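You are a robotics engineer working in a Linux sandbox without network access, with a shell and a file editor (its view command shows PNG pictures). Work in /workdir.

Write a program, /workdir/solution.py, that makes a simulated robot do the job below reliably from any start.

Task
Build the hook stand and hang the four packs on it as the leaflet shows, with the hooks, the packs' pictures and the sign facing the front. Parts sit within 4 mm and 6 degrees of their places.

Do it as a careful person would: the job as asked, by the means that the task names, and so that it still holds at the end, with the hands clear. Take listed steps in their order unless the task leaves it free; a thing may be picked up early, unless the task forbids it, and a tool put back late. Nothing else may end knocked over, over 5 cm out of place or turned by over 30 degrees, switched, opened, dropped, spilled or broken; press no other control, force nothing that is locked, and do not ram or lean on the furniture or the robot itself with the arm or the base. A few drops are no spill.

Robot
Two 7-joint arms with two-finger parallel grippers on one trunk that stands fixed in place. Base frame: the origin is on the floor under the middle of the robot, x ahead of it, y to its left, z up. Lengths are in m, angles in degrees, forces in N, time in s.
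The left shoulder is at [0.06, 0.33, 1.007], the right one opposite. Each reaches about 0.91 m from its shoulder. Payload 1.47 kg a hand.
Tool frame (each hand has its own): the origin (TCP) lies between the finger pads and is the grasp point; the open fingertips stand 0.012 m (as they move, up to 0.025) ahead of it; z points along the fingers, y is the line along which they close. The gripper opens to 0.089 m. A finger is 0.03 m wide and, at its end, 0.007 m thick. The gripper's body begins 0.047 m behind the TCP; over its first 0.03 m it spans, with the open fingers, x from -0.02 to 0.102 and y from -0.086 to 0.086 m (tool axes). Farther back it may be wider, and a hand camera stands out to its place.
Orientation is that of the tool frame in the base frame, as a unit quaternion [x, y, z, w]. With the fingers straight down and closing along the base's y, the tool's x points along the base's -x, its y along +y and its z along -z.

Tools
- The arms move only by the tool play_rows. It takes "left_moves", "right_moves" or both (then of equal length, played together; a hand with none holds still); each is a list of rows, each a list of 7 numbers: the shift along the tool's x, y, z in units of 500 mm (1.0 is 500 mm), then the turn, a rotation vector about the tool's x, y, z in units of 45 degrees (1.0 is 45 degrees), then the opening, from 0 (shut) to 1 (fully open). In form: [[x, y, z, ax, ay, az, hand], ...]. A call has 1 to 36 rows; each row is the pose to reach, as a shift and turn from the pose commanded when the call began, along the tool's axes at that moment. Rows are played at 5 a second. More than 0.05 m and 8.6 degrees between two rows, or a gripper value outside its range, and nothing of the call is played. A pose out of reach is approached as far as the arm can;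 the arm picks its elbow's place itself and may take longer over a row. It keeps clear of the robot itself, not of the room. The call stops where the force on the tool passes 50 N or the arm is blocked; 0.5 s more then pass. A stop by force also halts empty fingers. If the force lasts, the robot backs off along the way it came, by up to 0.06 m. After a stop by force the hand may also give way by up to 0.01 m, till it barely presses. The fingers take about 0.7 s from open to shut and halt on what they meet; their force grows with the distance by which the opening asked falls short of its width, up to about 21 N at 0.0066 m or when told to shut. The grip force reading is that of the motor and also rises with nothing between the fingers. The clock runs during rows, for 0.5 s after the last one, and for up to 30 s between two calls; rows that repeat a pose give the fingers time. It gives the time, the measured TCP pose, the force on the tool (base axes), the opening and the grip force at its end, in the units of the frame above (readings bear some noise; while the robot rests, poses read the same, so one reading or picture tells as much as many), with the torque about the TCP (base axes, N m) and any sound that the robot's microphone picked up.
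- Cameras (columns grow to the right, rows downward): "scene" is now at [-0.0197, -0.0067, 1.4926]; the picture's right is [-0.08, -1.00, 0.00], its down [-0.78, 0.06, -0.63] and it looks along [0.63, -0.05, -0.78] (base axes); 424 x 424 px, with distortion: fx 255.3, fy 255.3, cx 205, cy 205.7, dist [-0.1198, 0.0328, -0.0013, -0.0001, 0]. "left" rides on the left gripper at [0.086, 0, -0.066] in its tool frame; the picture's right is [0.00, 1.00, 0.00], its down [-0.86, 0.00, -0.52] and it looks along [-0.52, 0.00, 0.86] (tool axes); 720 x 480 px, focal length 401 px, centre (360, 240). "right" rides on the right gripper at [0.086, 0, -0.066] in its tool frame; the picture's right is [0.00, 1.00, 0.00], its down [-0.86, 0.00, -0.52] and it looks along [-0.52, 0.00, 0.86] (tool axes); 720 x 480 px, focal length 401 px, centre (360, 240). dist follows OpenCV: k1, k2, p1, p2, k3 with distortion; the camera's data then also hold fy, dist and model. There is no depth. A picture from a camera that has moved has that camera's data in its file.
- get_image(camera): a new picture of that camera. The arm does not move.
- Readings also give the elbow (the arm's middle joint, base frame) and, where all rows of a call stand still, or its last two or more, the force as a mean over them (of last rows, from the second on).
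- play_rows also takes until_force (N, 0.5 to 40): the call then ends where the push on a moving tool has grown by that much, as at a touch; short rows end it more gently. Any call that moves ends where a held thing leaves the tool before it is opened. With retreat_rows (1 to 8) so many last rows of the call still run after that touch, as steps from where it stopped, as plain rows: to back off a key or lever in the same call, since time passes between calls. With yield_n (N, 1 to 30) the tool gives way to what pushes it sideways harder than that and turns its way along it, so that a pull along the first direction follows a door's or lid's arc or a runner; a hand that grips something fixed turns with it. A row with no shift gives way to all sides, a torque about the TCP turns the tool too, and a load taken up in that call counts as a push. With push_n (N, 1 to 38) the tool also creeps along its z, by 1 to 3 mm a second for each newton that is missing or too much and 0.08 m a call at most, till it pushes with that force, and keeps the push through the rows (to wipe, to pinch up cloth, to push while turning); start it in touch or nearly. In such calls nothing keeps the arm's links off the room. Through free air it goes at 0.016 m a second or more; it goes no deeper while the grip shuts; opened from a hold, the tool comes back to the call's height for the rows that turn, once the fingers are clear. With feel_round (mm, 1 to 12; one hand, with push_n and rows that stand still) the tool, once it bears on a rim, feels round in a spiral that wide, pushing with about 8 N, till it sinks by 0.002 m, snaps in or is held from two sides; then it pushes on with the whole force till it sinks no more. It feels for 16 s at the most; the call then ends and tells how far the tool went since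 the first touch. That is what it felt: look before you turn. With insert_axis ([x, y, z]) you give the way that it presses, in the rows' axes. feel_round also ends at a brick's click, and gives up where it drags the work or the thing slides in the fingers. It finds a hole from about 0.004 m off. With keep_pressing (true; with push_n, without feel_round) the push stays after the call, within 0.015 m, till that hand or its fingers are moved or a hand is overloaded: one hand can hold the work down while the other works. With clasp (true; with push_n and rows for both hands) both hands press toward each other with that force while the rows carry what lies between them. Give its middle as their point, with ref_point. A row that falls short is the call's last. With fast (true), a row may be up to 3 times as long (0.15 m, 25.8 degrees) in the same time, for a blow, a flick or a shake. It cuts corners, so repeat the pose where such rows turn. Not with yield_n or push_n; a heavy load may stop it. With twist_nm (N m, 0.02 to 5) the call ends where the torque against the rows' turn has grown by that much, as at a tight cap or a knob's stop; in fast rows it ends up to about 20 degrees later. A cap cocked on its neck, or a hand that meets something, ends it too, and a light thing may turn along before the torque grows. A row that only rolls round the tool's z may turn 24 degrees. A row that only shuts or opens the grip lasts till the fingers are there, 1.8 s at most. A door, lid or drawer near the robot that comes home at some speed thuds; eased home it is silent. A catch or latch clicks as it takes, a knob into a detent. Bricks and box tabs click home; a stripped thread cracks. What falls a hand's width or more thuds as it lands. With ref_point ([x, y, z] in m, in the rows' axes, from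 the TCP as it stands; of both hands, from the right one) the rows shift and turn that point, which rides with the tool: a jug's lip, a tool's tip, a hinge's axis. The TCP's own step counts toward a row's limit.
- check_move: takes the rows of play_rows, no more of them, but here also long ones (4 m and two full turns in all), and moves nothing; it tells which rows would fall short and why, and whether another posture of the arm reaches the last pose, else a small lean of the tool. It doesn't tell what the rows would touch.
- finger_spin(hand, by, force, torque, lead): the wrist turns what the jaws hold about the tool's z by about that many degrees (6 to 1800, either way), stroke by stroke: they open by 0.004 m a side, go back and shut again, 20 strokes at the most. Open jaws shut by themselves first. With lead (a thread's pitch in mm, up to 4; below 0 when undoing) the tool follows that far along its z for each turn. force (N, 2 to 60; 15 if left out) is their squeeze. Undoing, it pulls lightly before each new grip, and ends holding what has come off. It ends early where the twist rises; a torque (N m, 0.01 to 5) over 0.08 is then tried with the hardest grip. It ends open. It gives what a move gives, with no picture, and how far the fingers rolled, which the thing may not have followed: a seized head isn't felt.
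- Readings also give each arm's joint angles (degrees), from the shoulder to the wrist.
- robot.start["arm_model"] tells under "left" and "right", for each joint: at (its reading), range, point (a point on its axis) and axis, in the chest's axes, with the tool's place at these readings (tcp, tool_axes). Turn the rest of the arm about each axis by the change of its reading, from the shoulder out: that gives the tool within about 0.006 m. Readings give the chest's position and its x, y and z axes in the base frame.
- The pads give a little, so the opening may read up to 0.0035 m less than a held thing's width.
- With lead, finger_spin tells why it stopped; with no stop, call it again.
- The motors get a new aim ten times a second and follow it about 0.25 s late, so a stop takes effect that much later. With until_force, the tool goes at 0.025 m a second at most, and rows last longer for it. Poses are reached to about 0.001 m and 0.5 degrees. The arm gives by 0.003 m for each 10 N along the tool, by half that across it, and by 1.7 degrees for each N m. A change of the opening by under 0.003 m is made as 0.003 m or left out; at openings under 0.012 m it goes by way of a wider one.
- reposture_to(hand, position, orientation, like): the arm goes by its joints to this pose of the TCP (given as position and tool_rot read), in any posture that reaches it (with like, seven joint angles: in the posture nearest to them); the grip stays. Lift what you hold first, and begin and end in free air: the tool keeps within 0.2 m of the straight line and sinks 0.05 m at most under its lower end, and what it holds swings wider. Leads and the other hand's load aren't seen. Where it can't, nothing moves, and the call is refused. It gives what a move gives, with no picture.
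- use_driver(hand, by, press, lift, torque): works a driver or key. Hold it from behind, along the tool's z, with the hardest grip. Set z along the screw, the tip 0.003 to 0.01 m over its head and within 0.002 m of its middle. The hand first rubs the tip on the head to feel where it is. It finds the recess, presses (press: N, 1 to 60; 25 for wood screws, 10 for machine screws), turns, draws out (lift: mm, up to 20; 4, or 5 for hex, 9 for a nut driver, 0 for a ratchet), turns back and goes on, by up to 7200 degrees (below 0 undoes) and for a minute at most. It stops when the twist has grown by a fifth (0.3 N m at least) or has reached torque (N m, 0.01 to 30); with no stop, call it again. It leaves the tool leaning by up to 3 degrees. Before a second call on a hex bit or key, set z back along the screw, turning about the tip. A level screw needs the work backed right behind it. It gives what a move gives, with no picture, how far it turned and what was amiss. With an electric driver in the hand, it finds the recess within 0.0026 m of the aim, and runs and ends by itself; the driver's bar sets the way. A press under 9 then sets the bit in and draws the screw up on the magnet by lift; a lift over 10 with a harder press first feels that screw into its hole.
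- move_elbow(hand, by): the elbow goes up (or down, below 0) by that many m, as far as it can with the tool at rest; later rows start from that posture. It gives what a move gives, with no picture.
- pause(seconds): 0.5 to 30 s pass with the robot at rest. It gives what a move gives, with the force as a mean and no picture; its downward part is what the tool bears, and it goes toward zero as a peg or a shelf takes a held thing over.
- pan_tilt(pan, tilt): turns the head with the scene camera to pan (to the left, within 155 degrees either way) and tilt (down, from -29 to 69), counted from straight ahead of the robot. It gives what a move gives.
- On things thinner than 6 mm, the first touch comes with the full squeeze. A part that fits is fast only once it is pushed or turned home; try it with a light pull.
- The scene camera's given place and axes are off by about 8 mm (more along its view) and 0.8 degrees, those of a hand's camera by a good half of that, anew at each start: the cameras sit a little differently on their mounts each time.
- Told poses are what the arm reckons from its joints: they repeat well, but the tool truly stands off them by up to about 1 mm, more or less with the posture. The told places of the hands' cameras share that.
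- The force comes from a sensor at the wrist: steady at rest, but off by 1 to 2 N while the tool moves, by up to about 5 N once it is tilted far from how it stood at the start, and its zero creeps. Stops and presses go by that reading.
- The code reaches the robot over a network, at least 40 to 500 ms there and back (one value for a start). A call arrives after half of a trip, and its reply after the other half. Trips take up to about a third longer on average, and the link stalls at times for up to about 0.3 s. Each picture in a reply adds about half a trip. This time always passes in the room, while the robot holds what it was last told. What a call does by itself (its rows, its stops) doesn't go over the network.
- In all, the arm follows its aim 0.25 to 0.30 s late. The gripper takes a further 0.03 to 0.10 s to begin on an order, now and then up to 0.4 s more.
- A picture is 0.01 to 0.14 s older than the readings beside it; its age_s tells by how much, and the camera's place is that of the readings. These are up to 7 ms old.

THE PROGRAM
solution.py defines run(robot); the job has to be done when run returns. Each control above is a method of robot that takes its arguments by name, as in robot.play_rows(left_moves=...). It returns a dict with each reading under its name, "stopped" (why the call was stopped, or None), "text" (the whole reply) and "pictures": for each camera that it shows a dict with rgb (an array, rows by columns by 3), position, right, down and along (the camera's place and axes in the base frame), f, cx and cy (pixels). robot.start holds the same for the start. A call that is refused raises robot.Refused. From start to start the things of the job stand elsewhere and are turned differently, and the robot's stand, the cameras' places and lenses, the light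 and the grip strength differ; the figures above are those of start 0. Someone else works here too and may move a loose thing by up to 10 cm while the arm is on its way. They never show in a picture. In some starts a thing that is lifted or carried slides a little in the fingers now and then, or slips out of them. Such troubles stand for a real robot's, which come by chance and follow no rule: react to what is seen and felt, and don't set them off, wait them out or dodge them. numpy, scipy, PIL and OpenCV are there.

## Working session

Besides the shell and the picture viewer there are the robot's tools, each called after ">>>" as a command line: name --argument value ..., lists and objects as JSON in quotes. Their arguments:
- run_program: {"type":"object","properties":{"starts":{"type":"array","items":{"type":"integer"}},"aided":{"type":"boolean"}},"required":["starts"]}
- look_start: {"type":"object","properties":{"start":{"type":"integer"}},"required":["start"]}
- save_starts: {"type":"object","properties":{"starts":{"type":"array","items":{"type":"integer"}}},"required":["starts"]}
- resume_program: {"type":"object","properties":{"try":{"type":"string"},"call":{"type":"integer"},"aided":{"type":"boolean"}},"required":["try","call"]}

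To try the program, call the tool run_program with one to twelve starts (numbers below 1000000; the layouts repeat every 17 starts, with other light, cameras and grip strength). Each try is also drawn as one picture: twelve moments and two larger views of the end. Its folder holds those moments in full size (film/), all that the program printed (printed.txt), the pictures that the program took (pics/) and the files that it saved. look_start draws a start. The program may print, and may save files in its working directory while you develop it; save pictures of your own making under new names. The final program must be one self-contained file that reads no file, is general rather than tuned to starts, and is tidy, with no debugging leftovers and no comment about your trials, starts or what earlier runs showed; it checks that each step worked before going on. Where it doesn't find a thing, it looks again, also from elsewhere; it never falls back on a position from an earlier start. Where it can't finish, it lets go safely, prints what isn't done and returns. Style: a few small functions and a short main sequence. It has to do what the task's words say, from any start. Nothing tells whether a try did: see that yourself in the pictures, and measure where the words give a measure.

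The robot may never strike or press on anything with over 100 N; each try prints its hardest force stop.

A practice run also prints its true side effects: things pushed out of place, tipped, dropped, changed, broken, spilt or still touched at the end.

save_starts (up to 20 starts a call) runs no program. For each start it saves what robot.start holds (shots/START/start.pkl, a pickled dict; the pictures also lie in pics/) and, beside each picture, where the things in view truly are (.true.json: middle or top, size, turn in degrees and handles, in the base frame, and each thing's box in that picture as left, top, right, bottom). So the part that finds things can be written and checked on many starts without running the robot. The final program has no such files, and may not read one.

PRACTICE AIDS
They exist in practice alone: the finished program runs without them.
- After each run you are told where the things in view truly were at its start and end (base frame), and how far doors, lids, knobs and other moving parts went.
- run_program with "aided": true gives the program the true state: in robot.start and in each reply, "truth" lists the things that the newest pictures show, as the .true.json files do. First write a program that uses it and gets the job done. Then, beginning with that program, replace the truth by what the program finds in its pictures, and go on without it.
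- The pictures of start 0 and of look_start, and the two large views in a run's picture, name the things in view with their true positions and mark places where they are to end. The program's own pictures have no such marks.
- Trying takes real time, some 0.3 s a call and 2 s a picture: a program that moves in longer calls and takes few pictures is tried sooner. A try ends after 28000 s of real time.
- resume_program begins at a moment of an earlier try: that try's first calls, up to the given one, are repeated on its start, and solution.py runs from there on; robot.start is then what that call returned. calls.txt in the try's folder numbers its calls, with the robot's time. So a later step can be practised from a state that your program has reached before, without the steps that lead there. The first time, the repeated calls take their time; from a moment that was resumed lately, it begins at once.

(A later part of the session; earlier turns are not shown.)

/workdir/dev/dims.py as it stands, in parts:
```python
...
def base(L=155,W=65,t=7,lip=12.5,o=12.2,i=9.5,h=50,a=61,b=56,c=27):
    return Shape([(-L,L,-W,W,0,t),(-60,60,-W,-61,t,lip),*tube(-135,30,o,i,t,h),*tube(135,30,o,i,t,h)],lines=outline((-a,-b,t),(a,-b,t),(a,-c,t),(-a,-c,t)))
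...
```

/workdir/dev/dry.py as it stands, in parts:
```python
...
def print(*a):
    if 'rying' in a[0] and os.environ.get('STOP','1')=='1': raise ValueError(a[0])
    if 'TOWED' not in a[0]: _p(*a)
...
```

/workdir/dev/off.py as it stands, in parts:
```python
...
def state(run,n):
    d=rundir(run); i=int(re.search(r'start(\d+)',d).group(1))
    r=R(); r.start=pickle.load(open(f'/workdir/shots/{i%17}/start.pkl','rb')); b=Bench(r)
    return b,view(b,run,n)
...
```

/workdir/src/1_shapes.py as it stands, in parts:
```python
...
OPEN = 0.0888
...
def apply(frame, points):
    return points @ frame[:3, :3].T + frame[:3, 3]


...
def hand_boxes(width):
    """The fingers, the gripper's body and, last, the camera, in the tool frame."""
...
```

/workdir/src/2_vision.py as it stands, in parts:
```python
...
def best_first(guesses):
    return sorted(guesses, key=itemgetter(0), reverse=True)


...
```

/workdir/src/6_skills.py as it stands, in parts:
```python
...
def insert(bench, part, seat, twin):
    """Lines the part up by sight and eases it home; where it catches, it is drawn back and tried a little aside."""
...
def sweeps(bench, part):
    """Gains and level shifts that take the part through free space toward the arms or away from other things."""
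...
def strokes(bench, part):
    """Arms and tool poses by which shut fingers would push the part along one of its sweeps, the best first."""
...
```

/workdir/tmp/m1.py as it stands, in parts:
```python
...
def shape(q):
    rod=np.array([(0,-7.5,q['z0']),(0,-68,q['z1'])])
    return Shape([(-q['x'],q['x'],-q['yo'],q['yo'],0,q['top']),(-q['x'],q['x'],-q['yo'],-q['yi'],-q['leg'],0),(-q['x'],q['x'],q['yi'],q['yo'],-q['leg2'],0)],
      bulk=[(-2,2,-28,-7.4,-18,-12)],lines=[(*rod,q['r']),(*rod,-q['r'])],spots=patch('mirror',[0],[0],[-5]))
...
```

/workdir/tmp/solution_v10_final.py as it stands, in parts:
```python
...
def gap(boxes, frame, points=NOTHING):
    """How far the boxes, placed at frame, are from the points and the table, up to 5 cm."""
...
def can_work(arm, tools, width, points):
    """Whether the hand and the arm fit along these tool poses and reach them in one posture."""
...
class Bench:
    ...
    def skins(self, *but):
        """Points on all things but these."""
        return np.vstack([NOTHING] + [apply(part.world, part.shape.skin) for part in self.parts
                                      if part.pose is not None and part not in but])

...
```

```bash
cd /workdir && cat src/1*.py; cat tmp/res3.py; cat tmp/k6.py; cat dev/mk.sh; cat dev/wrap.py
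```

```text
"""Builds the hook stand and hangs the four packs in the leaflet's order.

Every thing has a box model. Its pose is found by fitting the model's edges to the hand cameras'
pictures, and the same models keep the arms clear of the table, the shelf and the other things.
Poses are 4x4 matrices in metres; models are written in millimetres, with their front toward -y.
"""
from collections import namedtuple
from contextlib import suppress
from functools import cached_property, lru_cache, partial
from itertools import chain, islice, permutations, product, repeat
from operator import itemgetter

import cv2
import numpy as np
from numpy.linalg import inv, norm
from scipy.spatial import cKDTree
from scipy.spatial.transform import Rotation

MM = 0.001
TABLE = 0.74
OPEN = 0.0888
DOWN = np.array([0, 0, -1.0])
# Ranges of hue, saturation and value, with the table taken as a grey of value 1.
COLOURS = dict(pale=(-35, 325, 0, 0.25, 0.3, 9), dark=(-35, 325, 0, 0.6, 0, 0.75), red=(-35, 14, 0.3, 1, 0.15, 9),
               wood=(16, 42, 0.28, 1, 0.2, 9), yellow=(35, 85, 0.3, 1, 0.2, 9), green=(100, 170, 0.28, 1, 0.15, 9),
               teal=(175, 225, 0.3, 1, 0.2, 9), purple=(235, 310, 0.28, 1, 0.15, 9), mirror=(-35, 325, 0, 1, 0, 9))
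PACKS = ('red', 'yellow', 'green', 'purple')

# tool: the tool's pose in the part's frame. entry: the same before the jaws shut and set a loose part square.
Grasp = namedtuple('Grasp', 'tool entry width cost is_square')


class Trouble(Exception):
    """A step did not work, but may when it is tried again."""


class NoGrasp(Trouble):
    """No hand can take a thing onward from where it is."""


class Lost(Exception):
    """A thing is nowhere to be seen."""


# ---------------------------------------------------------------- geometry

def pose(rotation=np.eye(3), place=(0, 0, 0)):
    result = np.eye(4)
    result[:3, :3], result[:3, 3] = rotation, place
    return result


def shift(x=0.0, y=0.0, z=0.0):
    return pose(place=(x, y, z))


def turn(axis, degrees):
    return pose(cv2.Rodrigues(np.radians(degrees) * np.eye(3)['xyz'.index(axis)])[0])


def apply(frame, points):
    return points @ frame[:3, :3].T + frame[:3, 3]


def rotvec(rotation):
    return Rotation.from_matrix(rotation[:3, :3]).as_rotvec()


def apart(a, b):
    """The distance (m) and the angle (degrees) between two poses."""
    return norm(a[:3, 3] - b[:3, 3]), np.degrees(norm(rotvec(a[:3, :3].T @ b[:3, :3])))


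def box_distance(boxes, points):
    """For each point, how far it is outside the nearest box (below 0 inside)."""
    low, high = boxes.T[..., None]
    along = np.ascontiguousarray(points.T)[:, None]
    return np.maximum(low - along, along - high).max(0).min(0)


def hidden(boxes, points, eye):
    """Which points the boxes hide from the eye."""
    length = norm(points - eye, axis=1)
    rays = np.ascontiguousarray((points - eye).T) / length + 1e-12
    a, b = (boxes.T - eye[:, None])[..., None] / rays[:, None]
    enter, leave = np.minimum(a, b).max(0), np.maximum(a, b).min(0)
    return (np.minimum(leave, length) - np.maximum(enter, 0) > 0.2 * MM).any(0)


# ---------------------------------------------------------------- models

def as_boxes(rows):
    return np.array(rows, float).reshape(-1, 3, 2) * MM


def tube(x, y, outer, inner, low, high):
    return [(x - outer, x - inner, y - outer, y + outer, low, high),
            (x + inner, x + outer, y - outer, y + outer, low, high),
            (x - inner, x + inner, y - outer, y - inner, low, high),
            (x - inner, x + inner, y + inner, y + outer, low, high)]


def outline(*corners):
    return [(a, b, 0) for a, b in zip(corners, corners[1:] + corners[:1])]


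def patch(colour, xs, ys, zs, normal=(0, 0, 0)):
    return [(*point, *normal, list(COLOURS).index(colour)) for point in product(xs, ys, zs)]


def line_samples(a, b, radius=0.0, count=None):
    """Rows of point, direction and (for the side of a round rod) signed radius."""
    count = count or int(np.clip(norm(b - a) / (2 * MM), 1, 30))
    points = np.linspace(a, b, count + 2)[1:-1]
    return np.c_[points, np.tile([*(b - a) / norm(b - a), radius], (count, 1))]


def box_edges(boxes, count):
    """Samples of the edges of a union of boxes, without its flat seams."""
    for box, axis, ends in product(boxes, range(3), product((0, 1), repeat=2)):
        across = [(axis + 1) % 3, (axis + 2) % 3]
        a, b = box[:, 0].copy(), box[:, 1].copy()
        a[across] = b[across] = box[across, ends]
        rows = line_samples(a, b, count=count)
        filled = sum(box_distance(boxes, rows[:, :3] + np.array(side) @ np.eye(3)[across]) < 0
                     for side in product((-0.3 * MM, 0.3 * MM), repeat=2))
        yield rows[filled % 2 == 1]


def box_skin(box, spacing):
    axes = [np.linspace(low, high, int((high - low) / spacing) + 2) for low, high in box]
    points = np.stack(np.meshgrid(*axes), -1).reshape(-1, 3)
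    return points[box_distance(box[None], points) > -1e-6]


def fingertip(width):
    """How far the fingertips stand ahead of the TCP; they swing on links of 55 mm."""
    return np.sqrt(0.055 ** 2 - (width / 2 - 0.009) ** 2) - 0.030


@lru_cache(maxsize=None)
def hand_boxes(width):
    """The fingers, the gripper's body and, last, the camera, in the tool frame."""
    inner, tip = width / 2 / MM, fingertip(width) / MM
    finger = [(-15, 15, inner, inner + 7, tip - 10, tip),
              (-15, 15, inner, inner + 12.5, tip - 40, tip - 10),
              (-15, 15, inner, inner + 25, tip - 52, tip - 40),
              (-15, 15, min(inner, 38), min(inner + 50, 87), -90, tip - 52)]
    mirrored = [(x0, x1, -y1, -y0, z0, z1) for x0, x1, y0, y1, z0, z1 in finger]
    return as_boxes([*finger, *mirrored, (-29, 29, -54, 54, -90, -47), (-38, 38, -54, 54, -190, -90),
                     (-60, -33, -20, 20, -123, -80), (35, 85, -8, 8, -128, -85), (72, 112, -17, 17, -100, -61)])


def grasps_round(skin, point, axis, width, past, cost=0):
    """Grasps that close along the axis at the point, from all directions in which the hand clears the skin."""
    closing = {'x': turn('z', 90), 'y': np.eye(4), 'z': turn('x', 90), 'across rod': turn('x', 84.7)}[axis]
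    back = shift(z=past * MM - fingertip(width * MM))
    for angle, flip in product(range(0, 360, 10), (0, 180)):
        tool = shift(*np.array(point) * MM) @ closing @ turn('y', angle) @ turn('z', flip)
        local = apply(inv(tool @ back), skin)
        pinched = local[(abs(local[:, 0]) < 0.012) & (abs(local[:, 1]) > (width / 2 - 1) * MM)]
        bite = fingertip(width * MM) - pinched[:, 2].min(initial=1)
        if bite > 0.005 and box_distance(hand_boxes(width * MM), local).min() > -0.5 * MM:
            for skew in (0, 8, -8, 16, -16):
                yield Grasp(tool @ back, tool @ turn('x', skew) @ back, width * MM,
                            cost + 0.1 * abs(skew) + 150 * max(0.012 - bite, 0), not skew)


class Shape:
    """boxes: its body. bulk: more of it, with no edges to fit. lines: printed or round edges.

    spots: points of known colour, each seen from the side of its normal; the first leads searches.
    grips: (point between the pads, closing axis, width, how far the fingertips pass that point, cost).
    rests: the ways in which it can lie on the table, as turns about y and then x, the proper one first.
    tips: such turns from which it tips into a handier rest when it is let go just above the table.
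    leans: such turns in which it may come to lie against another thing.
    twins: how many turns about its z leave it the same. squeeze: how far under its width the jaws are sent.
    """

    def __init__(self, boxes=(), bulk=(), lines=(), spots=(), grips=(), rests=((0, 0),), tips=(), leans=(), twins=1,
                 spacing=5, per_edge=None, squeeze=OPEN, hangs=False):
        self.squeeze, self.hangs = squeeze, hangs
        self.boxes = as_boxes([*boxes, *bulk])
        self.opaque = as_boxes(boxes)
        drawn = [line_samples(np.array(a) * MM, np.array(b) * MM, r * MM) for a, b, r in lines]
        self.edges = np.vstack([*box_edges(self.opaque, per_edge), *drawn])
        self.spots = np.array(spots, float).reshape(-1, 7) * ([MM] * 3 + [1] * 4)
        self.skin = np.vstack([box_skin(box, spacing * MM) for box in self.boxes] or [self.edges[:, :3]])
        self.middle = (self.skin.min(0) + self.skin.max(0)) / 2
        self.balance = np.average(self.boxes.mean(2), 0, np.ptp(self.boxes, axis=2).prod(1)) if boxes else self.middle
        self.size = norm(np.ptp(self.skin, axis=0))
        self.is_long = self.size > 0.15
        self.rests = [self.resting(*turns) for turns in rests]
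        self.stops = self.rests + [shift(z=0.008) @ self.resting(*turns) for turns in tips]
        self.lies = self.rests + [self.resting(*turns) for turns in leans]
        self.grasps = [grasp for grip in grips for grasp in grasps_round(self.skin, *grip)]
        self.twins = [turn('z', 360 * k / twins) for k in range(twins)]

    def resting(self, y, x):
        turned = turn('x', x) @ turn('y', y)
        return shift(z=TABLE - apply(turned, self.skin)[:, 2].min()) @ turned


def low_grips(point, axis, width):
    """Grips for a thing that has fallen over, where the table keeps slanted fingers from going far."""
    return [(point, axis, width, past, 1.5 - past / 10) for past in (8, 3, -2, -7)]


def pack_shape(colour):
    hole = [line for y in (-0.7, 0.7) for line in outline(
        *((5 * np.cos(a), y, 85 + 5 * np.sin(a)) for a in np.radians(range(-20, 201, 10))))[:-1]]
    return Shape([(-19.8, 19.8, -12, 12, 0, 70), (-19.8, 19.8, -0.7, 0.7, 70, 97)], lines=hole,
                 spots=patch(colour, [0, -13, 13], [0], [73]) + patch(colour, [-13, 13], [0], [88])
                 + patch(colour, [-20], [0], [15, 45], (-1, 0, 0))
                 + patch(colour, [20], [0], [15, 45], (1, 0, 0))
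                 + patch(colour, [-15, 15], [-12], [5, 21, 50], (0, -1, 0))
                 + patch('pale', [-13, 13], [12], [28, 45, 62], (0, 1, 0)),
                 grips=[((0, 0, 72), 'x', 40, 14), *low_grips((0, 0, 55), 'x', 40), *low_grips((0, 0, 55), 'y', 24),
                        ((0, 0, 72), 'y', 24, 14, 2), ((0, 0, 10), 'x', 40, 2, 2), ((0, 0, 10), 'y', 24, 2, 2)],
                 rests=[(0, 0), (0, 90), (0, -90), (90, 0), (-90, 0)], squeeze=0.003, hangs=True)


def on_leaflet(right, up):
    """A point of the leaning sheet, from its middle."""
    return right, 0.47 * up - 20, 274 + 0.883 * up


def leaflet_frame(left, right, low, high):
    return outline(*(on_leaflet(*at) for at in ((left, low), (right, low), (right, high), (left, high))))


def leaflet_patch(colour, rights, ups):
    return [row for at in product(rights, ups) for row in patch(colour, *zip(on_leaflet(*at)))]


SEATS = (-99, -33, 33, 99)
RIBS = (21, -21, 45, -45, 87, -87, 111, -111)
ROD = np.array([(0, -7.5, -17.2), (0, -68, -11.6)])
BASE = Shape([(-155, 155, -64.8, 64.8, 0, 7.4), (-60, 60, -64.8, -61, 7.4, 12.5),
              *tube(-135, 30, 12.2, 9.5, 7.4, 50), *tube(135, 30, 12.2, 9.5, 7.4, 50)],
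             lines=outline((-60, -55, 7.6), (60, -55, 7.6), (60, -27, 7.6), (-60, -27, 7.6)),
             spots=patch('yellow', [0, -30, 30, -55, 55], [-31], [8])
             + patch('teal', [-140, -85, 85, 140], [-50, 0, 50], [8]) + patch('teal', [-40, 0, 40], [35], [8]),
             grips=[((x, 30, 40), axis, 25, 12) for x in (135, -135) for axis in 'xy'])
BOARD = Shape([(-100, 100, -100, 100, 0, 11.7), (-95, 95, -19, -11, 11.7, 50),
               *tube(-45, 60, 17, 9.8, 11.7, 37), *tube(45, 60, 17, 9.8, 11.7, 37)],
              spots=patch('wood', [0, -48, 48, -92, 92], [-88, -50, 20], [12])
              + patch('wood', [-85, 0, 85], [88], [12]))
POST = Shape([(-7.8, 7.8, -7.8, 7.8, 0, 159.5), (-4.8, 4.8, -4.8, 4.8, 159.5, 202)],
             spots=patch('mirror', [0], [0], [160]), twins=4, per_edge=12,
             grips=[grip for axis in 'xy'
                    for grip in (((0, 0, 186), axis, 10, 18), *low_grips((0, 0, 135), axis, 15.6))],
             rests=[(0, 0), (0, 90)])
BAR = Shape([(-125.5, 125.5, -4, 4, 1, 21), *tube(-135, 0, 9.5, 5.4, 0, 22), *tube(135, 0, 9.5, 5.4, 0, 22),
             *((x - 1.5, x + 1.5, -4, 4, 21, 25.4) for x in RIBS)],
            spots=patch('yellow', RIBS, [0], [23.5]) + patch('dark', [-135, -99, -66, 0, 66, 99, 135], [0], [16]),
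            grips=[*(((x, 0, 13), 'y', 8, 8, abs(x) / 150) for x in (0, 66, -66, 105, -105)),
                   *(((x, 0, 11), 'z', 20, 7, 1 + abs(x) / 150) for x in (0, 66, -66))],
            rests=[(0, 0), (0, 90), (0, 145)], twins=2)
SIGN = Shape([(-125.4, 125.4, -2, 2, 8.3, 58), *tube(-135, 0, 9.6, 5.4, 0, 28), *tube(135, 0, 9.6, 5.4, 0, 28)],
             spots=patch('yellow', [135, -135], [7.5, -7.5], [26])
             + patch('yellow', [-118, -50, 0, 50, 118], [-1.7], [52], (0, -1, 0))
             + patch('pale', [-100, -50, 0, 50, 100], [1.7], [30], (0, 1, 0)),
             grips=[*(((x, 0, 42), 'y', 4, 18, abs(x) / 150) for x in (0, 55, -55, 100, -100)),
                    *(((x, 0, 14), 'z', 28, past, 1) for x in (143, -143) for past in (3.5, 0))],
             rests=[(0, 0), (0, 90), (0, -90), (0, 104), (0, -104)])
HOOK = Shape([(-9, 9, -7.3, 7.3, 0, 2.8), (-9, 9, -7.3, -4.5, -20, 0), (-9, 9, 4.5, 7.3, -20, 0)],
             bulk=[(-2, 2, y - 5, y + 5, z - 2, z + 2) for _, y, z in np.linspace(*ROD, 13)[1::2]],
             lines=[(*ROD, 2), (*ROD, -2)], spots=patch('mirror', [0], [0], [-5]),
             grips=[((0, 0, -4), 'y', 15, 7),
                    *(((x, 0, z), 'y', 15, 0, 0.7) for x in (-6.5, 0, 6.5) for z in (-4, -10, -15)),
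                    *(((0, y, z), 'x', 18, 0, 0.7) for y in (-8, -2, 4) for z in (-4, -9, -14)),
                    *(((x, 0, -8.6), 'z', 22.8, 0, 1.2) for x in (-5, 0, 5)),
                    *(((0, -48, -13.5), axis, 4.3, past, 2)
                      for axis in ('x', 'across rod') for past in (4, 0, -4, -8))],
             rests=[(0, 6), (90, 6), (-90, 6), (180, 11), (0, -90)],
             tips=[(30, 6), (-30, 6), (130, 0), (-130, 0), (0, -55)],
             leans=[(0, -25), (90, -25), (-90, -25), (180, -25)])
# How a hook leans within its play on a rail, and how it is cocked if one end lands on a rib.
SAG = turn('x', 2.5)
PERCHES = [shift(x * MM, 0, 2.6 * MM) @ turn('y', -x - 12 * np.sign(x)) for x in range(-10, 11, 2) if x]
LEAFLET = Shape(bulk=[(-320, 320, -130, 110, 115, 145), (-900, 900, 95, 110, 0, 700),
                      *((-215, 215, -105 + 18 * k, -65 + 18 * k, 140 + 33 * k, 175 + 33 * k) for k in range(8))],
                lines=leaflet_frame(-210, 210, -148.5, 148.5) + leaflet_frame(106, 199, -104, -65)
                + leaflet_frame(0, 102, -141, 119),
                spots=leaflet_patch('dark', (152, 115, 190), (-98, -69))
                + leaflet_patch('pale', (115, 190), (-122, -47)),
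                spacing=18)
PADS = Shape(lines=[line for y in (-44.4, 44.4)
                    for line in (((-11, y, 10), (11, y, 10), 0), ((-14, y, 7), (-14, y, -14), 0))])


class Part:
    """A thing of the job. Its pose is in the frame of the hand that holds it, of its support or of the robot."""

    def __init__(self, name, shape, where=None, holder=None):
        self.name, self.shape, self.pose, self.holder = name, shape, where, holder
        self.support = self.grasp = None

    @property
    def frame(self):
        return self.holder.tool if self.holder else self.support.pose if self.support else np.eye(4)

    @property
    def world(self):
        return self.frame @ self.pose

    @property
    def middle(self):
        return apply(self.world, self.shape.middle)

    @property
    def freed(self):
        """Its pose once it is taken off what bears it."""
        return self.world @ shift(0, -0.06, 0.006) if self.support and self.shape.hangs else shift(z=0.05) @ self.world

    def settle(self, where, support=None):
        self.holder, self.support = None, support
        self.pose = inv(self.frame) @ where

    def misfit(self, where):
        """How far its middle is from where it would be at that pose (m), and how far it is turned (degrees)."""
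        return (norm(self.middle - apply(where, self.shape.middle)),
                min(apart(self.world, where @ twin)[1] for twin in self.shape.twins))

def _run(robot):
    for c in ('scene', 'right', 'left'): print(c, [(t['centre'], t['tilt']) for t in robot.get_image(camera=c)['truth'] if 'sign' in t['name']])
import sys; sys.path.insert(0,'dev')
from off import *
S.print=lambda *a,**k:None
for run,n,name,c in [('031_start1',182,'post 1',None),('031_start13',118,'cross bar',None),('031_start11',780,'hook 2',(.694,.003,.747)),('031_start11',1133,'hook 3',(.861,.143,.746)),('031_start6',114,'cross bar',(.626,-.398,.753))]:
    b,v=state(run+'/',n); p=[q for q in b.parts if q.name==name][0]
    if name=='hook 3': b.hooks[1].pose=None
    if c: print('search %.2f'%search(p,[aligned(v,others(p,v))],p.shape.lies,around(c,.05)),np.int32(p.middle*1000),np.int32(p.pose[2,:3]*100))
    print(name,'base',np.int32(b.base.pose[:2,3]*1000),np.int32(b.base.pose[:2,0]*100),'leaflet',np.int32(b.leaflet.pose[:2,3]*1000))
    t=time.time(); W=best_first(sweeps(b,p)); print(len(W),[(round(g,3),*np.int32(m[:2]*1000).tolist()) for g,m in W[:6]],'%.1fs'%(time.time()-t))
    pts=b.skins(p); k=0
    for arm,way in strokes(b,p):
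        k+=1
        if all(can_work(arm,way[::s],0,pts) for s in (-1,1)): print('  OK',k,arm.side,np.int32(way[0][:3,3]*1000),np.int32(way[-1][:3,3]*1000),'z',np.int32(way[0][:3,2]*100),'x',np.int32(way[0][:3,0]*100)); break
    print('  tried',k,'%.1fs'%(time.time()-t),flush=True)
cd /workdir && cat src/[1-9]*.py dev/wrap.py > solution.py && python3 -c "import solution"


# ======== dev logging
import pickle, sys, time, traceback
np.set_printoptions(suppress=True, linewidth=200, precision=1)
T0 = time.time(); LIMIT = [2100]; TRUTH = []; NCALL = [0]; B = []
_N = dict(base='stand base', board='parts board', cross='cross bar', sign='offer sign', red='hair tie pack', green='dental floss pack', yellow='plaster pack', purple='lip balm pack', leaflet='leaflet', post='stand post', hook='display hook')
def terr(p):
    c = [t for t in TRUTH if t['name'] == _N.get(p.name.split()[0])]
    if not c or p.pose is None: return ''
    t = min(c, key=lambda t: norm(p.middle - t['centre'])); W = p.world; n = 360 / len(p.shape.twins)
    return 'err %s yaw %.1f tilt %.1f/%s' % ((p.middle - t['centre']) * 1000, (np.degrees(np.arctan2(W[1, 0], W[0, 0])) - t['yaw'] + n / 2) % n - n / 2, np.degrees(np.arccos(min(W[2, 2], 1))), t['tilt'])
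def six(T): return '%s%s' % (T[:3, 3] * 1000, np.degrees(rotvec(T)))
def overlay(v, parts, s=2):
    im = cv2.resize(np.uint8(v.image)[..., ::-1], None, fx=s, fy=s, interpolation=cv2.INTER_CUBIC)
    for p in parts:
        if p.pose is None: continue
        for u in v.pixels(v.model_edges(p, v.parts)[0]): cv2.circle(im, tuple(int(round(a)) for a in (u + .5) * s - .5), 1, (0, 255, 0), -1)
    return im[::-1, ::-1]
class Spy:
    def __init__(s, robot): s.r = robot; s.start = dict(robot.start); s.start['pictures'] = dict(s.start.get('pictures') or {}); [s.start['pictures'].update(robot.get_image(camera=c)['pictures']) for c in ('left', 'right') if c not in s.start['pictures']]; s.Refused = robot.Refused; s.pending = None
    def flush(s):
        if s.pending:
            v, n = s.pending; s.pending = None
            cv2.imwrite(f'ov{n:03d}.jpg', overlay(v, v.parts))
    def __getattr__(s, name):
        def call(**kw):
            s.flush()
            if time.time() - T0 > LIMIT[0]: raise TimeoutError
            try: r = getattr(s.r, name)(**kw)
            except s.Refused as e: print('  REFUSED', name, e); raise
            NCALL[0] += 1
            if name == 'get_image': TRUTH[:] = r.get('truth', []); s.picture = r
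            if name in ('play_rows', 'reposture_to'):
                side = kw.get('hand') or ('left' if 'left_moves' in kw else 'right')
                opt = {k: v for k, v in kw.items() if k in ('until_force', 'push_n', 'feel_round', 'yield_n')}
                if r['stopped'] or opt or r.get('sound') or r.get('sounds'):
                    print(f'  #{NCALL[0]} {name} {side} {opt} f', np.array(r[side + '_wrist_force']), 'w %.1f' % (r[side + '_grip_width'] * 1000), 'T', np.array(r[side + '_ft_torque']) * 100, (r['stopped'] or '')[:90], {k: v for k, v in r.items() if k not in s.start and k != 'truth' and 'allow' not in k and 'stopped' not in k} or '')
            return r
        return call
_look = Arm.look
def look(self, parts):
    v = _look(self, parts); v.n = NCALL[0]; self.robot.pending = v, v.n
    pickle.dump(dict(side=self.side, picture=self.robot.picture['pictures'][self.side], truth=list(TRUTH), width=self.width, mount=self.mount, told_mount=self.told_mount, grey=getattr(self, 'grey', None),
                     parts=[(p.name, p.pose, p.holder and p.holder.side, p.support and p.support.name) for p in parts]), open(f'v{v.n:03d}.pkl', 'wb'))
    return v
Arm.look = look
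_init = Bench.__init__
def init(self, robot): _init(self, robot); B.append(self)
Bench.__init__ = init
_reach = reach_for
def reach_for(bench, arm, part, g):
    T = part.world @ g.entry
    print(f'#{NCALL[0]} PLAN', part.name, arm.side, 'w %.0f' % (g.width * 1000), 'at', g.tool[:3, 3] * 1000, 'tilt %.0f' % np.degrees(np.arcsin(T[2, 0])), 'cam', g.tool[:3, 0], 'cost %.1f' % g.cost, 'cpu %.0f' % time.process_time())
    return _reach(bench, arm, part, g)
_refit = refit
def refit(p, views, *a, **k):
    o = p.world; ok = _refit(p, views, *a, **k)
    if not views: print('  NOVIEW', p.name); return ok
    print(f'  v{views[-1].n} fit', p.name + '*' * bool(p.holder), 'moved', six(inv(o) @ p.world), 'agree %.2f' % agreement(p, views), terr(p), '' if ok else 'UNSEEN')
    return ok
_track = track
def track(p, views, d):
    o = p.world; ok = _track(p, views, d)
    print(f'  v{views[-1].n} track', p.name + '*' * (views[0].arm is not p.holder), 'moved', six(inv(o) @ p.world), 'agree %.2f' % agreement(p, views), terr(p), '' if ok else 'UNSEEN', six(views[0].mount) if views[0].arm is not p.holder else '')
    return ok
_side_view = side_view
def side_view(*a):
    r = _side_view(*a)
    if not r: print('  NOSIDE')
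    return r
_locate = locate
def locate(b, p):
    o = p.world; print(f'#{NCALL[0]} LOCATE', p.name); _locate(b, p); print(f'  #{NCALL[0]} located, moved', six(inv(o) @ p.world), terr(p))
_best_fit = best_fit
def best_fit(p, views, slack, starts, share=0):
    r = _best_fit(p, views, slack, starts, share)
    if share and NCALL[0] > 32: print(f'  v{views[-1].n} best', p.name, len(views), '%.2f' % r, p.middle * 1000, terr(p), 'cpu %.0f' % time.process_time())
    return r
_plan_towing = plan_towing
def plan_towing(b):
    legs, things = _plan_towing(b)
    print('TOW %.2f' % remoteness(outer_reaches(b), b.base.pose), [(x, *np.rint(way[-1][:2, 3] * 1000).tolist(), round(np.degrees(np.arctan2(way[-1][1, 0], way[-1][0, 0])))) for x, way in legs], [p.name for p in things])
    return legs, things
_misfit = Part.misfit
def misfit(self, where):
    r = _misfit(self, where)
    if r[0] < .035 and sys._getframe(1).f_code.co_name != '<genexpr>': print('  misfit', self.name, '%.1f %.1fdeg' % (r[0] * 1000, r[1]), (inv(where) @ self.world)[:3, 3] * 1000)
    return r
Part.misfit = misfit
def report(robot):
    robot.pan_tilt(pan=0, tilt=45); T = robot.get_image(camera='scene').get('truth')
    if not T: return
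    get = lambda n: [t for t in T if t['name'] == n]
    b = get('stand base')[0]; posts = get('stand post'); Bp = shift(*b['centre'][:2], TABLE) @ turn('z', b['yaw'])
    if len(posts) == 2:
        d = np.subtract(posts[0]['centre'], posts[1]['centre']); d *= np.sign(d @ Bp[:3, 0])
        if abs(norm(d) - .27) < .005: Bp = shift(*b['centre'][:2], TABLE) @ heading(d)
    want = [('stand post', (x, 30, 109), 90) for x in (-135, 135)] + [('cross bar', (0, 30, 181), 180)] + [('display hook', (x, -.5, 180.5), 360) for x in SEATS] + [(_N[c], (x, -8, 136), 360) for c, x in zip(('red', 'green', 'yellow', 'purple'), SEATS)] + [('offer sign', (0, 30, 219), 360)]
    out = []; good = True
    for n, w, m in want:
        if not get(n): out.append(n + ' ?'); good = False; continue
        t = min(get(n), key=lambda t: norm(apply(inv(Bp), np.array(t['centre'])) * 1000 - w)); e = apply(inv(Bp), np.array(t['centre'])) * 1000 - w; y = (t['yaw'] - b['yaw'] + m / 2) % m - m / 2
        good &= norm(e) < 4 and np.hypot(y, t['tilt']) < 6
        out.append('%s %.0f,%.0f,%.0f/%.0f/%d' % (n.split()[-1], *e + 0., y, t['tilt']))
    print('RESULT', 'OK' if good else 'BAD', ' '.join(out).replace('-0', '0'))
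def restore(bench, run, n):
    import glob
    A = {a.side: a for a in bench.arms}; P = {p.name: p for p in bench.parts}
    for f in sorted(glob.glob(f'/workdir/runs/{run}/v*.pkl'), key=lambda f: int(f.split('/v')[-1][:-4])):
        if int(f.split('/v')[-1][:-4]) > n: break
        D = pickle.load(open(f, 'rb')); a = A[D['side']]; a.mount, a.told_mount, a.grey = D['mount'], D['told_mount'], D['grey']
    for name, T, h, s in D['parts']:
        P[name].pose, P[name].holder, P[name].support = T, A.get(h), P.get(s)
    for a in bench.arms:
        a.opening = a.width
        for p in bench.load(a):
            p.grasp = min(p.shape.grasps, key=lambda g: norm(g.tool @ p.pose - np.eye(4))); a.opening = max(0, p.grasp.width - p.shape.squeeze)
    NCALL[0] = n + 1
_run = run
def run(robot):
    spy = Spy(robot); t = time.time()
    try: _run(spy)
    except Exception: print(traceback.format_exc())
    spy.flush(); report(robot)
    print('END calls', NCALL[0], 'real %.0f cpu %.0f' % (time.time() - t, time.process_time())); print(' ' * 3000)
```

```bash
cd /workdir && cat dev/off.py && ls runs/040_start10 | head -80 && grep -n "Trying again\|PLAN\|LOCATE\|INJ\|Stopped" runs/040_start10/printed.txt | tail -50; cat tmp/res2.py
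```

```text
import pickle,sys,time,re,glob
sys.path.insert(0,'/workdir')
import solution as S
from solution import *
class R: pass
def rundir(run): return f'/workdir/runs/{run[:-1]}' if run[-1]=='/' else sorted(glob.glob(f'/workdir/runs/{run}*'))[0]
def state(run,n):
    d=rundir(run); i=int(re.search(r'start(\d+)',d).group(1))
    r=R(); r.start=pickle.load(open(f'/workdir/shots/{i%17}/start.pkl','rb')); b=Bench(r)
    return b,view(b,run,n)
def view(b,run,n,poses=True):
    d=rundir(run)
    D=pickle.load(open(f'{d}/v{n:03d}.pkl','rb')); A={a.side:a for a in b.arms}; P={p.name:p for p in b.parts}
    a=A[D['side']]; a.width,a.mount,a.told_mount,a.grey=D['width'],D['mount'],D['told_mount'],D['grey']
    if poses:
        for name,T,h,s in D['parts']: P[name].pose,P[name].holder,P[name].support=T,A.get(h),P.get(s)
    v=View(a,D['picture'],b.parts); a.tool=a.aim=v.tool; v.n=n; S.TRUTH[:]=D['truth']; q=a.solve(a.tool)
    if q is not None: a.joints=q
    return v
def hits(v,p,box,s=3):
    im=cv2.resize(np.uint8(v.image)[...,::-1],None,fx=s,fy=s,interpolation=cv2.INTER_CUBIC); P,Nn=v.model_edges(p,v.parts)
    ok=abs(v.edge_offsets(P,Nn,2.5))<np.maximum(1.3,.5*MM*v.focal/P[:,2]); U=v.pixels(P)
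    for u,o in zip(U,ok): cv2.circle(im,tuple(int(round(a)) for a in (u+.5)*s-.5),2,(0,255,0) if o else (0,0,255),-1)
    c=(U.min(0)+U.max(0))/2*s
    return cv2.getRectSubPix(im,box,tuple(c))[::-1,::-1]
calls.txt
film
film.png
ov004.jpg
ov007.jpg
ov010.jpg
ov013.jpg
ov017.jpg
ov020.jpg
ov023.jpg
ov026.jpg
ov029.jpg
ov032.jpg
ov039.jpg
ov056.jpg
ov059.jpg
ov065.jpg
ov068.jpg
ov071.jpg
ov074.jpg
ov077.jpg
ov080.jpg
ov087.jpg
ov100.jpg
ov103.jpg
ov108.jpg
ov123.jpg
ov126.jpg
ov132.jpg
ov135.jpg
ov138.jpg
ov141.jpg
ov144.jpg
ov148.jpg
ov158.jpg
ov162.jpg
ov165.jpg
ov167.jpg
ov171.jpg
ov173.jpg
ov176.jpg
ov178.jpg
ov181.jpg
ov183.jpg
ov187.jpg
ov189.jpg
ov192.jpg
ov194.jpg
ov197.jpg
ov199.jpg
ov203.jpg
ov205.jpg
ov208.jpg
ov210.jpg
ov213.jpg
ov215.jpg
ov219.jpg
ov221.jpg
ov224.jpg
ov226.jpg
ov229.jpg
ov231.jpg
ov235.jpg
ov237.jpg
ov240.jpg
ov242.jpg
ov245.jpg
ov247.jpg
ov251.jpg
ov253.jpg
ov257.jpg
ov265.jpg
ov273.jpg
ov276.jpg
ov279.jpg
ov281.jpg
ov285.jpg
ov287.jpg
ov291.jpg
ov308.jpg
7:Trying again: injected drop.
8:#49 LOCATE base
11:#59 LOCATE cross bar
19:#80 PLAN base right w 25 at [-128.6   30.    51.2] tilt 30 cam [-0.9  0.   0.5] cost 0.0 cpu 42
23:#93 LOCATE base
28:#103 PLAN post 1 left w 10 at [ -0.   -1.2 192.8] tilt 10 cam [-0.   1.   0.2] cost 0.0 cpu 48
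33:Trying again: injected drop.
34:#118 LOCATE base
37:#126 LOCATE post 1
42:#144 PLAN post 1 left w 16 at [  0.   30.1 145.9] tilt 19 cam [-0.   0.3 -0.9] cost 3.2 cpu 55
118:#257 PLAN post 2 left w 10 at [ -0.   -1.2 192.8] tilt 10 cam [-0.   1.   0.2] cost 0.0 cpu 62
138:Trying again: no grasp takes the cross bar toward its place.
141:#302 LOCATE base
146:#312 LOCATE cross bar
154:Trying again: no grasp takes the cross bar toward its place.
156:Trying again: the left arm was stopped (left hand): the held thing left the tool; the commanded pose is now the measured one.
157:#336 LOCATE base
162:#344 LOCATE cross bar
165:Trying again: no grasp takes the cross bar toward its place.
168:#359 LOCATE base
173:#369 LOCATE cross bar
177:Trying again: no grasp takes the cross bar toward its place.
180:#386 LOCATE base
185:#396 LOCATE cross bar
193:Trying again: no grasp takes the cross bar toward its place.
196:#427 LOCATE base
201:#437 LOCATE cross bar
205:Trying again: no grasp takes the cross bar toward its place.
208:#454 LOCATE base
213:#464 LOCATE cross bar
222:Trying again: no grasp takes the cross bar toward its place.
225:#495 LOCATE base
230:#505 LOCATE cross bar
239:Trying again: no grasp takes the cross bar toward its place.
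242:#535 LOCATE base
247:#545 LOCATE cross bar
251:Trying again: no grasp takes the cross bar toward its place.
254:#562 LOCATE base
259:#572 LOCATE cross bar
263:Trying again: no grasp takes the cross bar toward its place.
266:#589 LOCATE base
271:#599 LOCATE cross bar
280:Trying again: no grasp takes the cross bar toward its place.
283:#629 LOCATE base
288:#639 LOCATE cross bar
292:Trying again: no grasp takes the cross bar toward its place.
295:#656 LOCATE base
300:#666 LOCATE cross bar
308:Trying again: no grasp takes the cross bar toward its place.
310:Stopped: the cross bar could not be put in its place. Not done: cross bar, hook 1, hook 2, hook 3, hook 4, red pack, yellow pack, green pack, purple pack, sign.

def _run(robot):
    run, n = open('/workdir/tmp/case.txt').read().split(); n = int(n)
    b = Bench(robot); restore(b, run, n)
    for p in b.parts:
        if p.holder: p.settle(p.world)
    if run == '031_start9':
        p = b.hooks[3]; p.settle(shift(*np.array([.5124, .371, .8807]) - p.middle) @ p.world); recover(b, p); place(b, p, on_bar(b, SEATS[3]))
    if run == '031_start1':
        place(b, b.posts[0], in_socket(b, .135))
    if run in ('031_start13', '031_start6'):
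        if run == '031_start6': b.bar.settle(shift(*np.array([.5713, -.3761, .9006]) - b.bar.middle) @ b.bar.world)
        recover(b, b.bar); bring_base(b)
    print('PLACED'); stand_clear(b)
```

```bash
cd /workdir && sed -n 130,200p runs/040_start10/printed.txt | cut -c1-220; sed -n 290,340p runs/040_start10/calls.txt | cut -c1-200
```

```text
  #283 play_rows left {'until_force': 5} f [-0.2  0.   2.7] w 10.0 T [15.  6.  1.]  
  v285 fit base moved [-0.1  0.1  0.1][-0. -0.  0.] agree 0.92 err [ 0.1 -0.   1. ] yaw -0.3 tilt 0.1/0 
  v285 track post 2* moved [ 0.1 -0.7 -0.2][-0.1 -0.1  0. ] agree 0.85 err [ 0.4 -0.3  0.3] yaw -0.2 tilt 0.1/0  [ 0.   0.7 -0.2][ 0.  0. -0.]
  misfit post 2 0.9 0.2deg [-0.5  0.7 -0.7]
  v291 fit post 2 moved [-0.1 -0.2 -0. ][-0.   0.  -0.8] agree 0.87 err [0.7 0.  1. ] yaw -1.1 tilt 0.1/0 
  misfit post 2 0.2 0.8deg [ 0.1  0.2 -0. ]
  misfit post 2 0.2 0.8deg [ 0.1  0.2 -0. ]
PLACED post 2
Trying again: no grasp takes the cross bar toward its place.
  #297 play_rows left {'until_force': 4} f [ 0.1 -0.2  0.4] w 0.0 T [3. 2. 1.]  
  #298 play_rows left {'until_force': 6} f [-0.5  1.1  2.5] w 0.0 T [ 4. -6.  2.]  
#302 LOCATE base
  v312 best base 2 0.91 [577.8  42.2 766. ] err [-0.2  0.2  1. ] yaw -0.3 tilt 0.1/0 cpu 74
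  v312 fit post 1 moved [-0.3  0.6 -0.4][-0.4  0.3  0.5] agree 0.77 err [0.8 0.1 0.4] yaw 0.3 tilt 0.1/0 
  v312 fit post 2 moved [ 0.8 -0.8 -0.7][-0.1 -0.1 -0.3] agree 0.75 err [-0.1 -0.3  0.4] yaw -1.4 tilt 0.1/0 
  #312 located, moved [0.2 0.3 0.1][-0.  0.  0.] err [-0.2  0.2  1. ] yaw -0.3 tilt 0.1/0
#312 LOCATE cross bar
  v321 best cross bar 2 0.08 [469.8  96.4 748.3] err [  6.8 -41.6  -1.7] yaw 0.1 tilt 89.2/90 cpu 75
  v318 best cross bar 2 0.60 [463.7 138.2 750.2] err [0.7 0.2 0.2] yaw -0.2 tilt 88.6/90 cpu 77
  v321 best cross bar 2 0.57 [463.7 138.2 750.2] err [0.7 0.2 0.2] yaw -0.2 tilt 88.5/90 cpu 77
  v321 best cross bar 2 0.57 [463.7 138.2 750.2] err [0.7 0.2 0.2] yaw -0.2 tilt 88.5/90 cpu 78
  v334 best cross bar 4 0.62 [463.8 138.1 750.2] err [0.8 0.1 0.2] yaw -0.2 tilt 89.1/90 cpu 79
  v334 best cross bar 4 0.62 [463.8 138.1 750.2] err [0.8 0.1 0.2] yaw -0.2 tilt 89.2/90 cpu 81
  #334 located, moved [-45.7  -0.    8.3][ 0.2 -0.7  0.1] err [0.8 0.1 0.2] yaw -0.2 tilt 89.2/90
Trying again: no grasp takes the cross bar toward its place.
  #336 reposture_to left {} f [-1.4 -0.6  5.4] w 0.0 T [ 16. -33.   0.] stopped (left hand): the held thing left the tool; the commanded pose is now the measured  
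Trying again: the left arm was stopped (left hand): the held thing left the tool; the commanded pose is now the measured one.
#336 LOCATE base
  v344 best base 2 0.91 [575.7  41.6 766.1] err [ 0.7 -0.4  1.1] yaw -0.5 tilt 0.1/0 cpu 95
  v344 fit post 1 moved [ 0.1  0.  -0.5][ 0.  -0.1 -0.5] agree 0.88 err [0.6 0.1 0. ] yaw -0.4 tilt 0.0/0 
  v344 fit post 2 moved [-0.1  0.3  0.1][ 0.1 -0.1  0.6] agree 0.88 err [-0.2 -0.3  0.6] yaw -0.9 tilt 0.2/0 
  #344 located, moved [-0.8  2.1  0.1][-0.  -0.   0.8] err [ 0.7 -0.4  1.1] yaw -0.5 tilt 0.1/0
#344 LOCATE cross bar
  v352 best cross bar 2 0.82 [463.8 138.  750.2] err [ 0.8 -0.   0.2] yaw -0.2 tilt 89.6/90 cpu 96
  #352 located, moved [ 0.1  0.1 -0. ][ 0.4  0.  -0.1] err [ 0.8 -0.   0.2] yaw -0.2 tilt 89.6/90
Trying again: no grasp takes the cross bar toward its place.
  #356 play_rows left {'until_force': 4} f [ 0.1 -0.7 -0.1] w 0.0 T [10.  2. -1.]  
  #357 play_rows left {'until_force': 6} f [ 0.1 -0.1 -0.1] w 0.0 T [1. 2. 0.]  
#359 LOCATE base
  v369 best base 2 0.91 [575.6  41.5 766. ] err [ 0.6 -0.5  1. ] yaw -0.4 tilt 0.1/0 cpu 109
  v369 fit post 1 moved [-0.1  0.1  0.5][0.1 0.1 0.6] agree 0.79 err [0.5 0.1 0.3] yaw 0.3 tilt 0.1/0 
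  v369 fit post 2 moved [ 0.7 -0.2  0.1][-0.1 -0.1 -0.4] agree 0.78 err [-0.3 -0.8  0.6] yaw -1.2 tilt 0.3/0 
  #369 located, moved [-0.1  0.1 -0.1][-0.  0.  0.] err [ 0.6 -0.5  1. ] yaw -0.4 tilt 0.1/0
#369 LOCATE cross bar
  v378 best cross bar 2 0.23 [463.6 114.1 748.3] err [ -0.4 -23.9  -1.7] yaw 0.8 tilt 90.2/90 cpu 110
  v375 best cross bar 2 0.86 [463.4 138.  750.5] err [-0.6 -0.   0.5] yaw -0.3 tilt 89.1/90 cpu 112
  #378 located, moved [-29.    0.    7.9][-0.5 -0.1  0.1] err [-0.6 -0.   0.5] yaw -0.3 tilt 89.1/90
Trying again: no grasp takes the cross bar toward its place.
  #383 play_rows left {'until_force': 4} f [-0.3 -0.3  0. ] w 0.0 T [ 5. -4.  0.]  
  #384 play_rows left {'until_force': 6} f [-0.4 -0.1 -0.2] w 0.0 T [ 3. -4. -1.]  
#386 LOCATE base
  v396 best base 2 0.91 [575.5  41.5 766. ] err [ 0.5 -0.5  1. ] yaw -0.4 tilt 0.1/0 cpu 125
  v396 fit post 1 moved [ 0.1 -0.   0. ][-0.  -0.   0.3] agree 0.77 err [0.4 0.1 0.3] yaw 0.6 tilt 0.1/0 
  v396 fit post 2 moved [ 0.4 -0.5 -0.3][-0.2 -0.   0.1] agree 0.75 err [-0.4 -1.1  0.3] yaw -1.1 tilt 0.4/0 
  #396 located, moved [ 0.   0.1 -0. ][-0.  0.  0.] err [ 0.5 -0.5  1. ] yaw -0.4 tilt 0.1/0
#396 LOCATE cross bar
  v406 best cross bar 2 0.10 [471.3 111.2 750.1] err [  7.3 -26.8   0.1] yaw -0.6 tilt 86.3/90 cpu 126
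  v402 best cross bar 2 0.79 [464.  137.8 750.1] err [ 0.  -0.2  0.1] yaw -0.3 tilt 89.4/90 cpu 129
  v406 best cross bar 2 0.79 [464.  137.8 750. ] err [-0.  -0.2  0. ] yaw -0.3 tilt 89.2/90 cpu 129
  v406 best cross bar 2 0.79 [464.  137.8 750. ] err [-0.  -0.2  0. ] yaw -0.3 tilt 89.1/90 cpu 129
  v419 best cross bar 4 0.62 [463.9 137.9 750.2] err [-0.1 -0.1  0.2] yaw -0.3 tilt 89.2/90 cpu 131
  v419 best cross bar 4 0.62 [463.9 137.9 750.2] err [-0.1 -0.1  0.2] yaw -0.3 tilt 89.2/90 cpu 132
  #419 located, moved [-28.8  -0.4   6.4][ 0.1 -0.   0. ] err [-0.1 -0.1  0.2] yaw -0.3 tilt 89.2/90
Trying again: no grasp takes the cross bar toward its place.
  #424 play_rows left {'until_force': 4} f [-0.3 -0.3 -0.2] w 0.0 T [ 5. -4. -1.]  
  #425 play_rows left {'until_force': 6} f [ 0.1 -0.3 -0.2] w 0.0 T [ 5.  2. -1.]  
#427 LOCATE base
  v437 best base 2 0.92 [575.7  41.5 766. ] err [ 0.7 -0.5  1. ] yaw -0.4 tilt 0.2/0 cpu 144
  v437 fit post 1 moved [-0.1  0.   0. ][0.1 0.1 0.3] agree 0.75 err [0.6 0.  0.4] yaw 0.9 tilt 0.2/0 
  v437 fit post 2 moved [ 0.2 -0.1 -0.3][ 0. -0. -0.] agree 0.78 err [-0.6 -1.3  0.1] yaw -1.2 tilt 0.5/0 
  #437 located, moved [-0.  -0.1  0. ][ 0.  0. -0.] err [ 0.7 -0.5  1. ] yaw -0.4 tilt 0.2/0
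290 429.6 s pause
291 429.7 s get_image
292 440.0 s play_rows
293 442.9 s reposture_to
294 444.5 s reposture_to
295 447.2 s reposture_to
296 448.5 s reposture_to
297 451.3 s play_rows
298 454.4 s play_rows
299 455.8 s play_rows
300 457.0 s reposture_to
301 458.0 s reposture_to
302 459.9 s reposture_to
303 461.7 s play_rows
304 462.9 s play_rows
305 464.6 s reposture_to
306 466.2 s reposture_to
307 467.3 s pause
308 467.3 s get_image
309 468.7 s reposture_to
310 470.2 s reposture_to
311 471.3 s pause
312 471.3 s get_image
313 472.9 s play_rows
314 474.1 s play_rows
315 475.2 s reposture_to
316 477.4 s reposture_to
317 478.4 s pause
318 478.5 s get_image
319 481.4 s reposture_to
320 482.4 s pause
321 482.5 s get_image
322 487.2 s reposture_to
323 488.2 s pause
324 488.3 s get_image
325 491.2 s reposture_to
326 492.2 s pause
327 492.3 s get_image
328 498.2 s reposture_to
329 499.2 s pause
330 499.3 s get_image
331 502.6 s reposture_to
332 503.6 s reposture_to
333 504.6 s pause
334 504.7 s get_image
335 521.9 s play_rows
336 523.2 s reposture_to
337 525.0 s play_rows
338 526.2 s play_rows
339 528.9 s reposture_to
340 530.0 s pause
```

View /workdir/runs/040_start10/film.png

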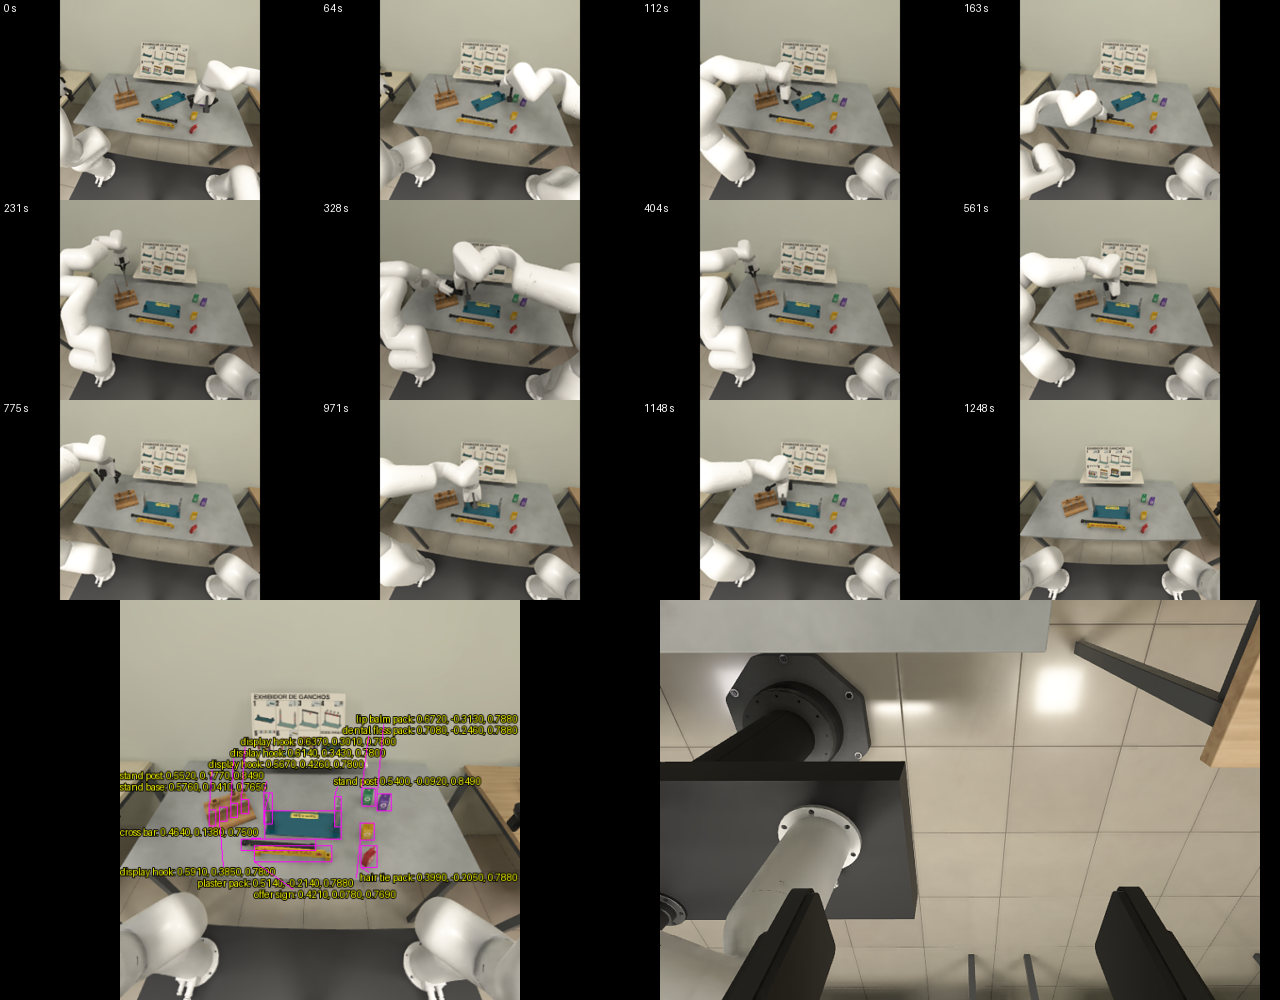

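```bash
cd /workdir && sh dev/mk.sh && cat > tmp/k7.py <<'E'
import sys; sys.path.insert(0,'dev')
from off import *
S.print=lambda *a,**k:None
b,v=state('040_start10/',334); a=v.arm
for p in b.parts:
    pts=apply(p.world,p.shape.skin)
    g=[gap(hand_boxes(w),a.tool,pts) for w in (OPEN,0)]
    if min(g)<.05: print(p.name,np.array(g)*1000)
b,v=state('040_start10/',352); p=b.bar
t=time.time(); W=best_first(sweeps(b,p)); print(len(W),[(round(g,3),*np.int32(m[:2]*1000).tolist()) for g,m in W[:16]],'%.1fs'%(time.time()-t))
pts=b.skins(p); k=0
for arm,way in strokes(b,p):
    k+=1
    if all(can_work(arm,way[::s],0,pts) for s in (-1,1)): print('  OK',k,arm.side,np.int32(way[0][:3,3]*1000),np.int32(way[-1][:3,3]*1000),'z',np.int32(way[0][:3,2]*100),'x',np.int32(way[0][:3,0]*100)); break
print('  tried',k,'%.1fs'%(time.time()-t),flush=True)
print(p.world, b.sign.world, b.base.pose)
E
OMP_NUM_THREADS=1 timeout 500 python3 tmp/k7.py
```

```text
post 1 [29.3 -2.3]
7 [(np.float64(0.016), 17, 98), (np.float64(0.015), 15, 25), (np.float64(0.013), 10, -59), (np.float64(0.013), 10, 59), (np.float64(0.013), 5, -29), (np.float64(0.01), 15, -25), (np.float64(0.006), 5, 29)] 0.1s
  OK 844 left [439 285 767] [444 256 767] z [   0    0 -100] x [50 86  0]
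  tried 844 5.7s
[[-0.1  0.  -1.   0.5]
 [-1.   0.   0.1  0.1]
 [ 0.   1.   0.   0.8]
 [ 0.   0.   0.   1. ]] [[-0.1  1.  -0.   0.4]
 [-1.  -0.1  0.   0.1]
 [ 0.   0.   1.   0.7]
 [ 0.   0.   0.   1. ]] [[ 0.  -1.  -0.   0.6]
 [ 1.   0.   0.   0. ]
 [-0.  -0.   1.   0.7]
 [ 0.   0.   0.   1. ]]
```

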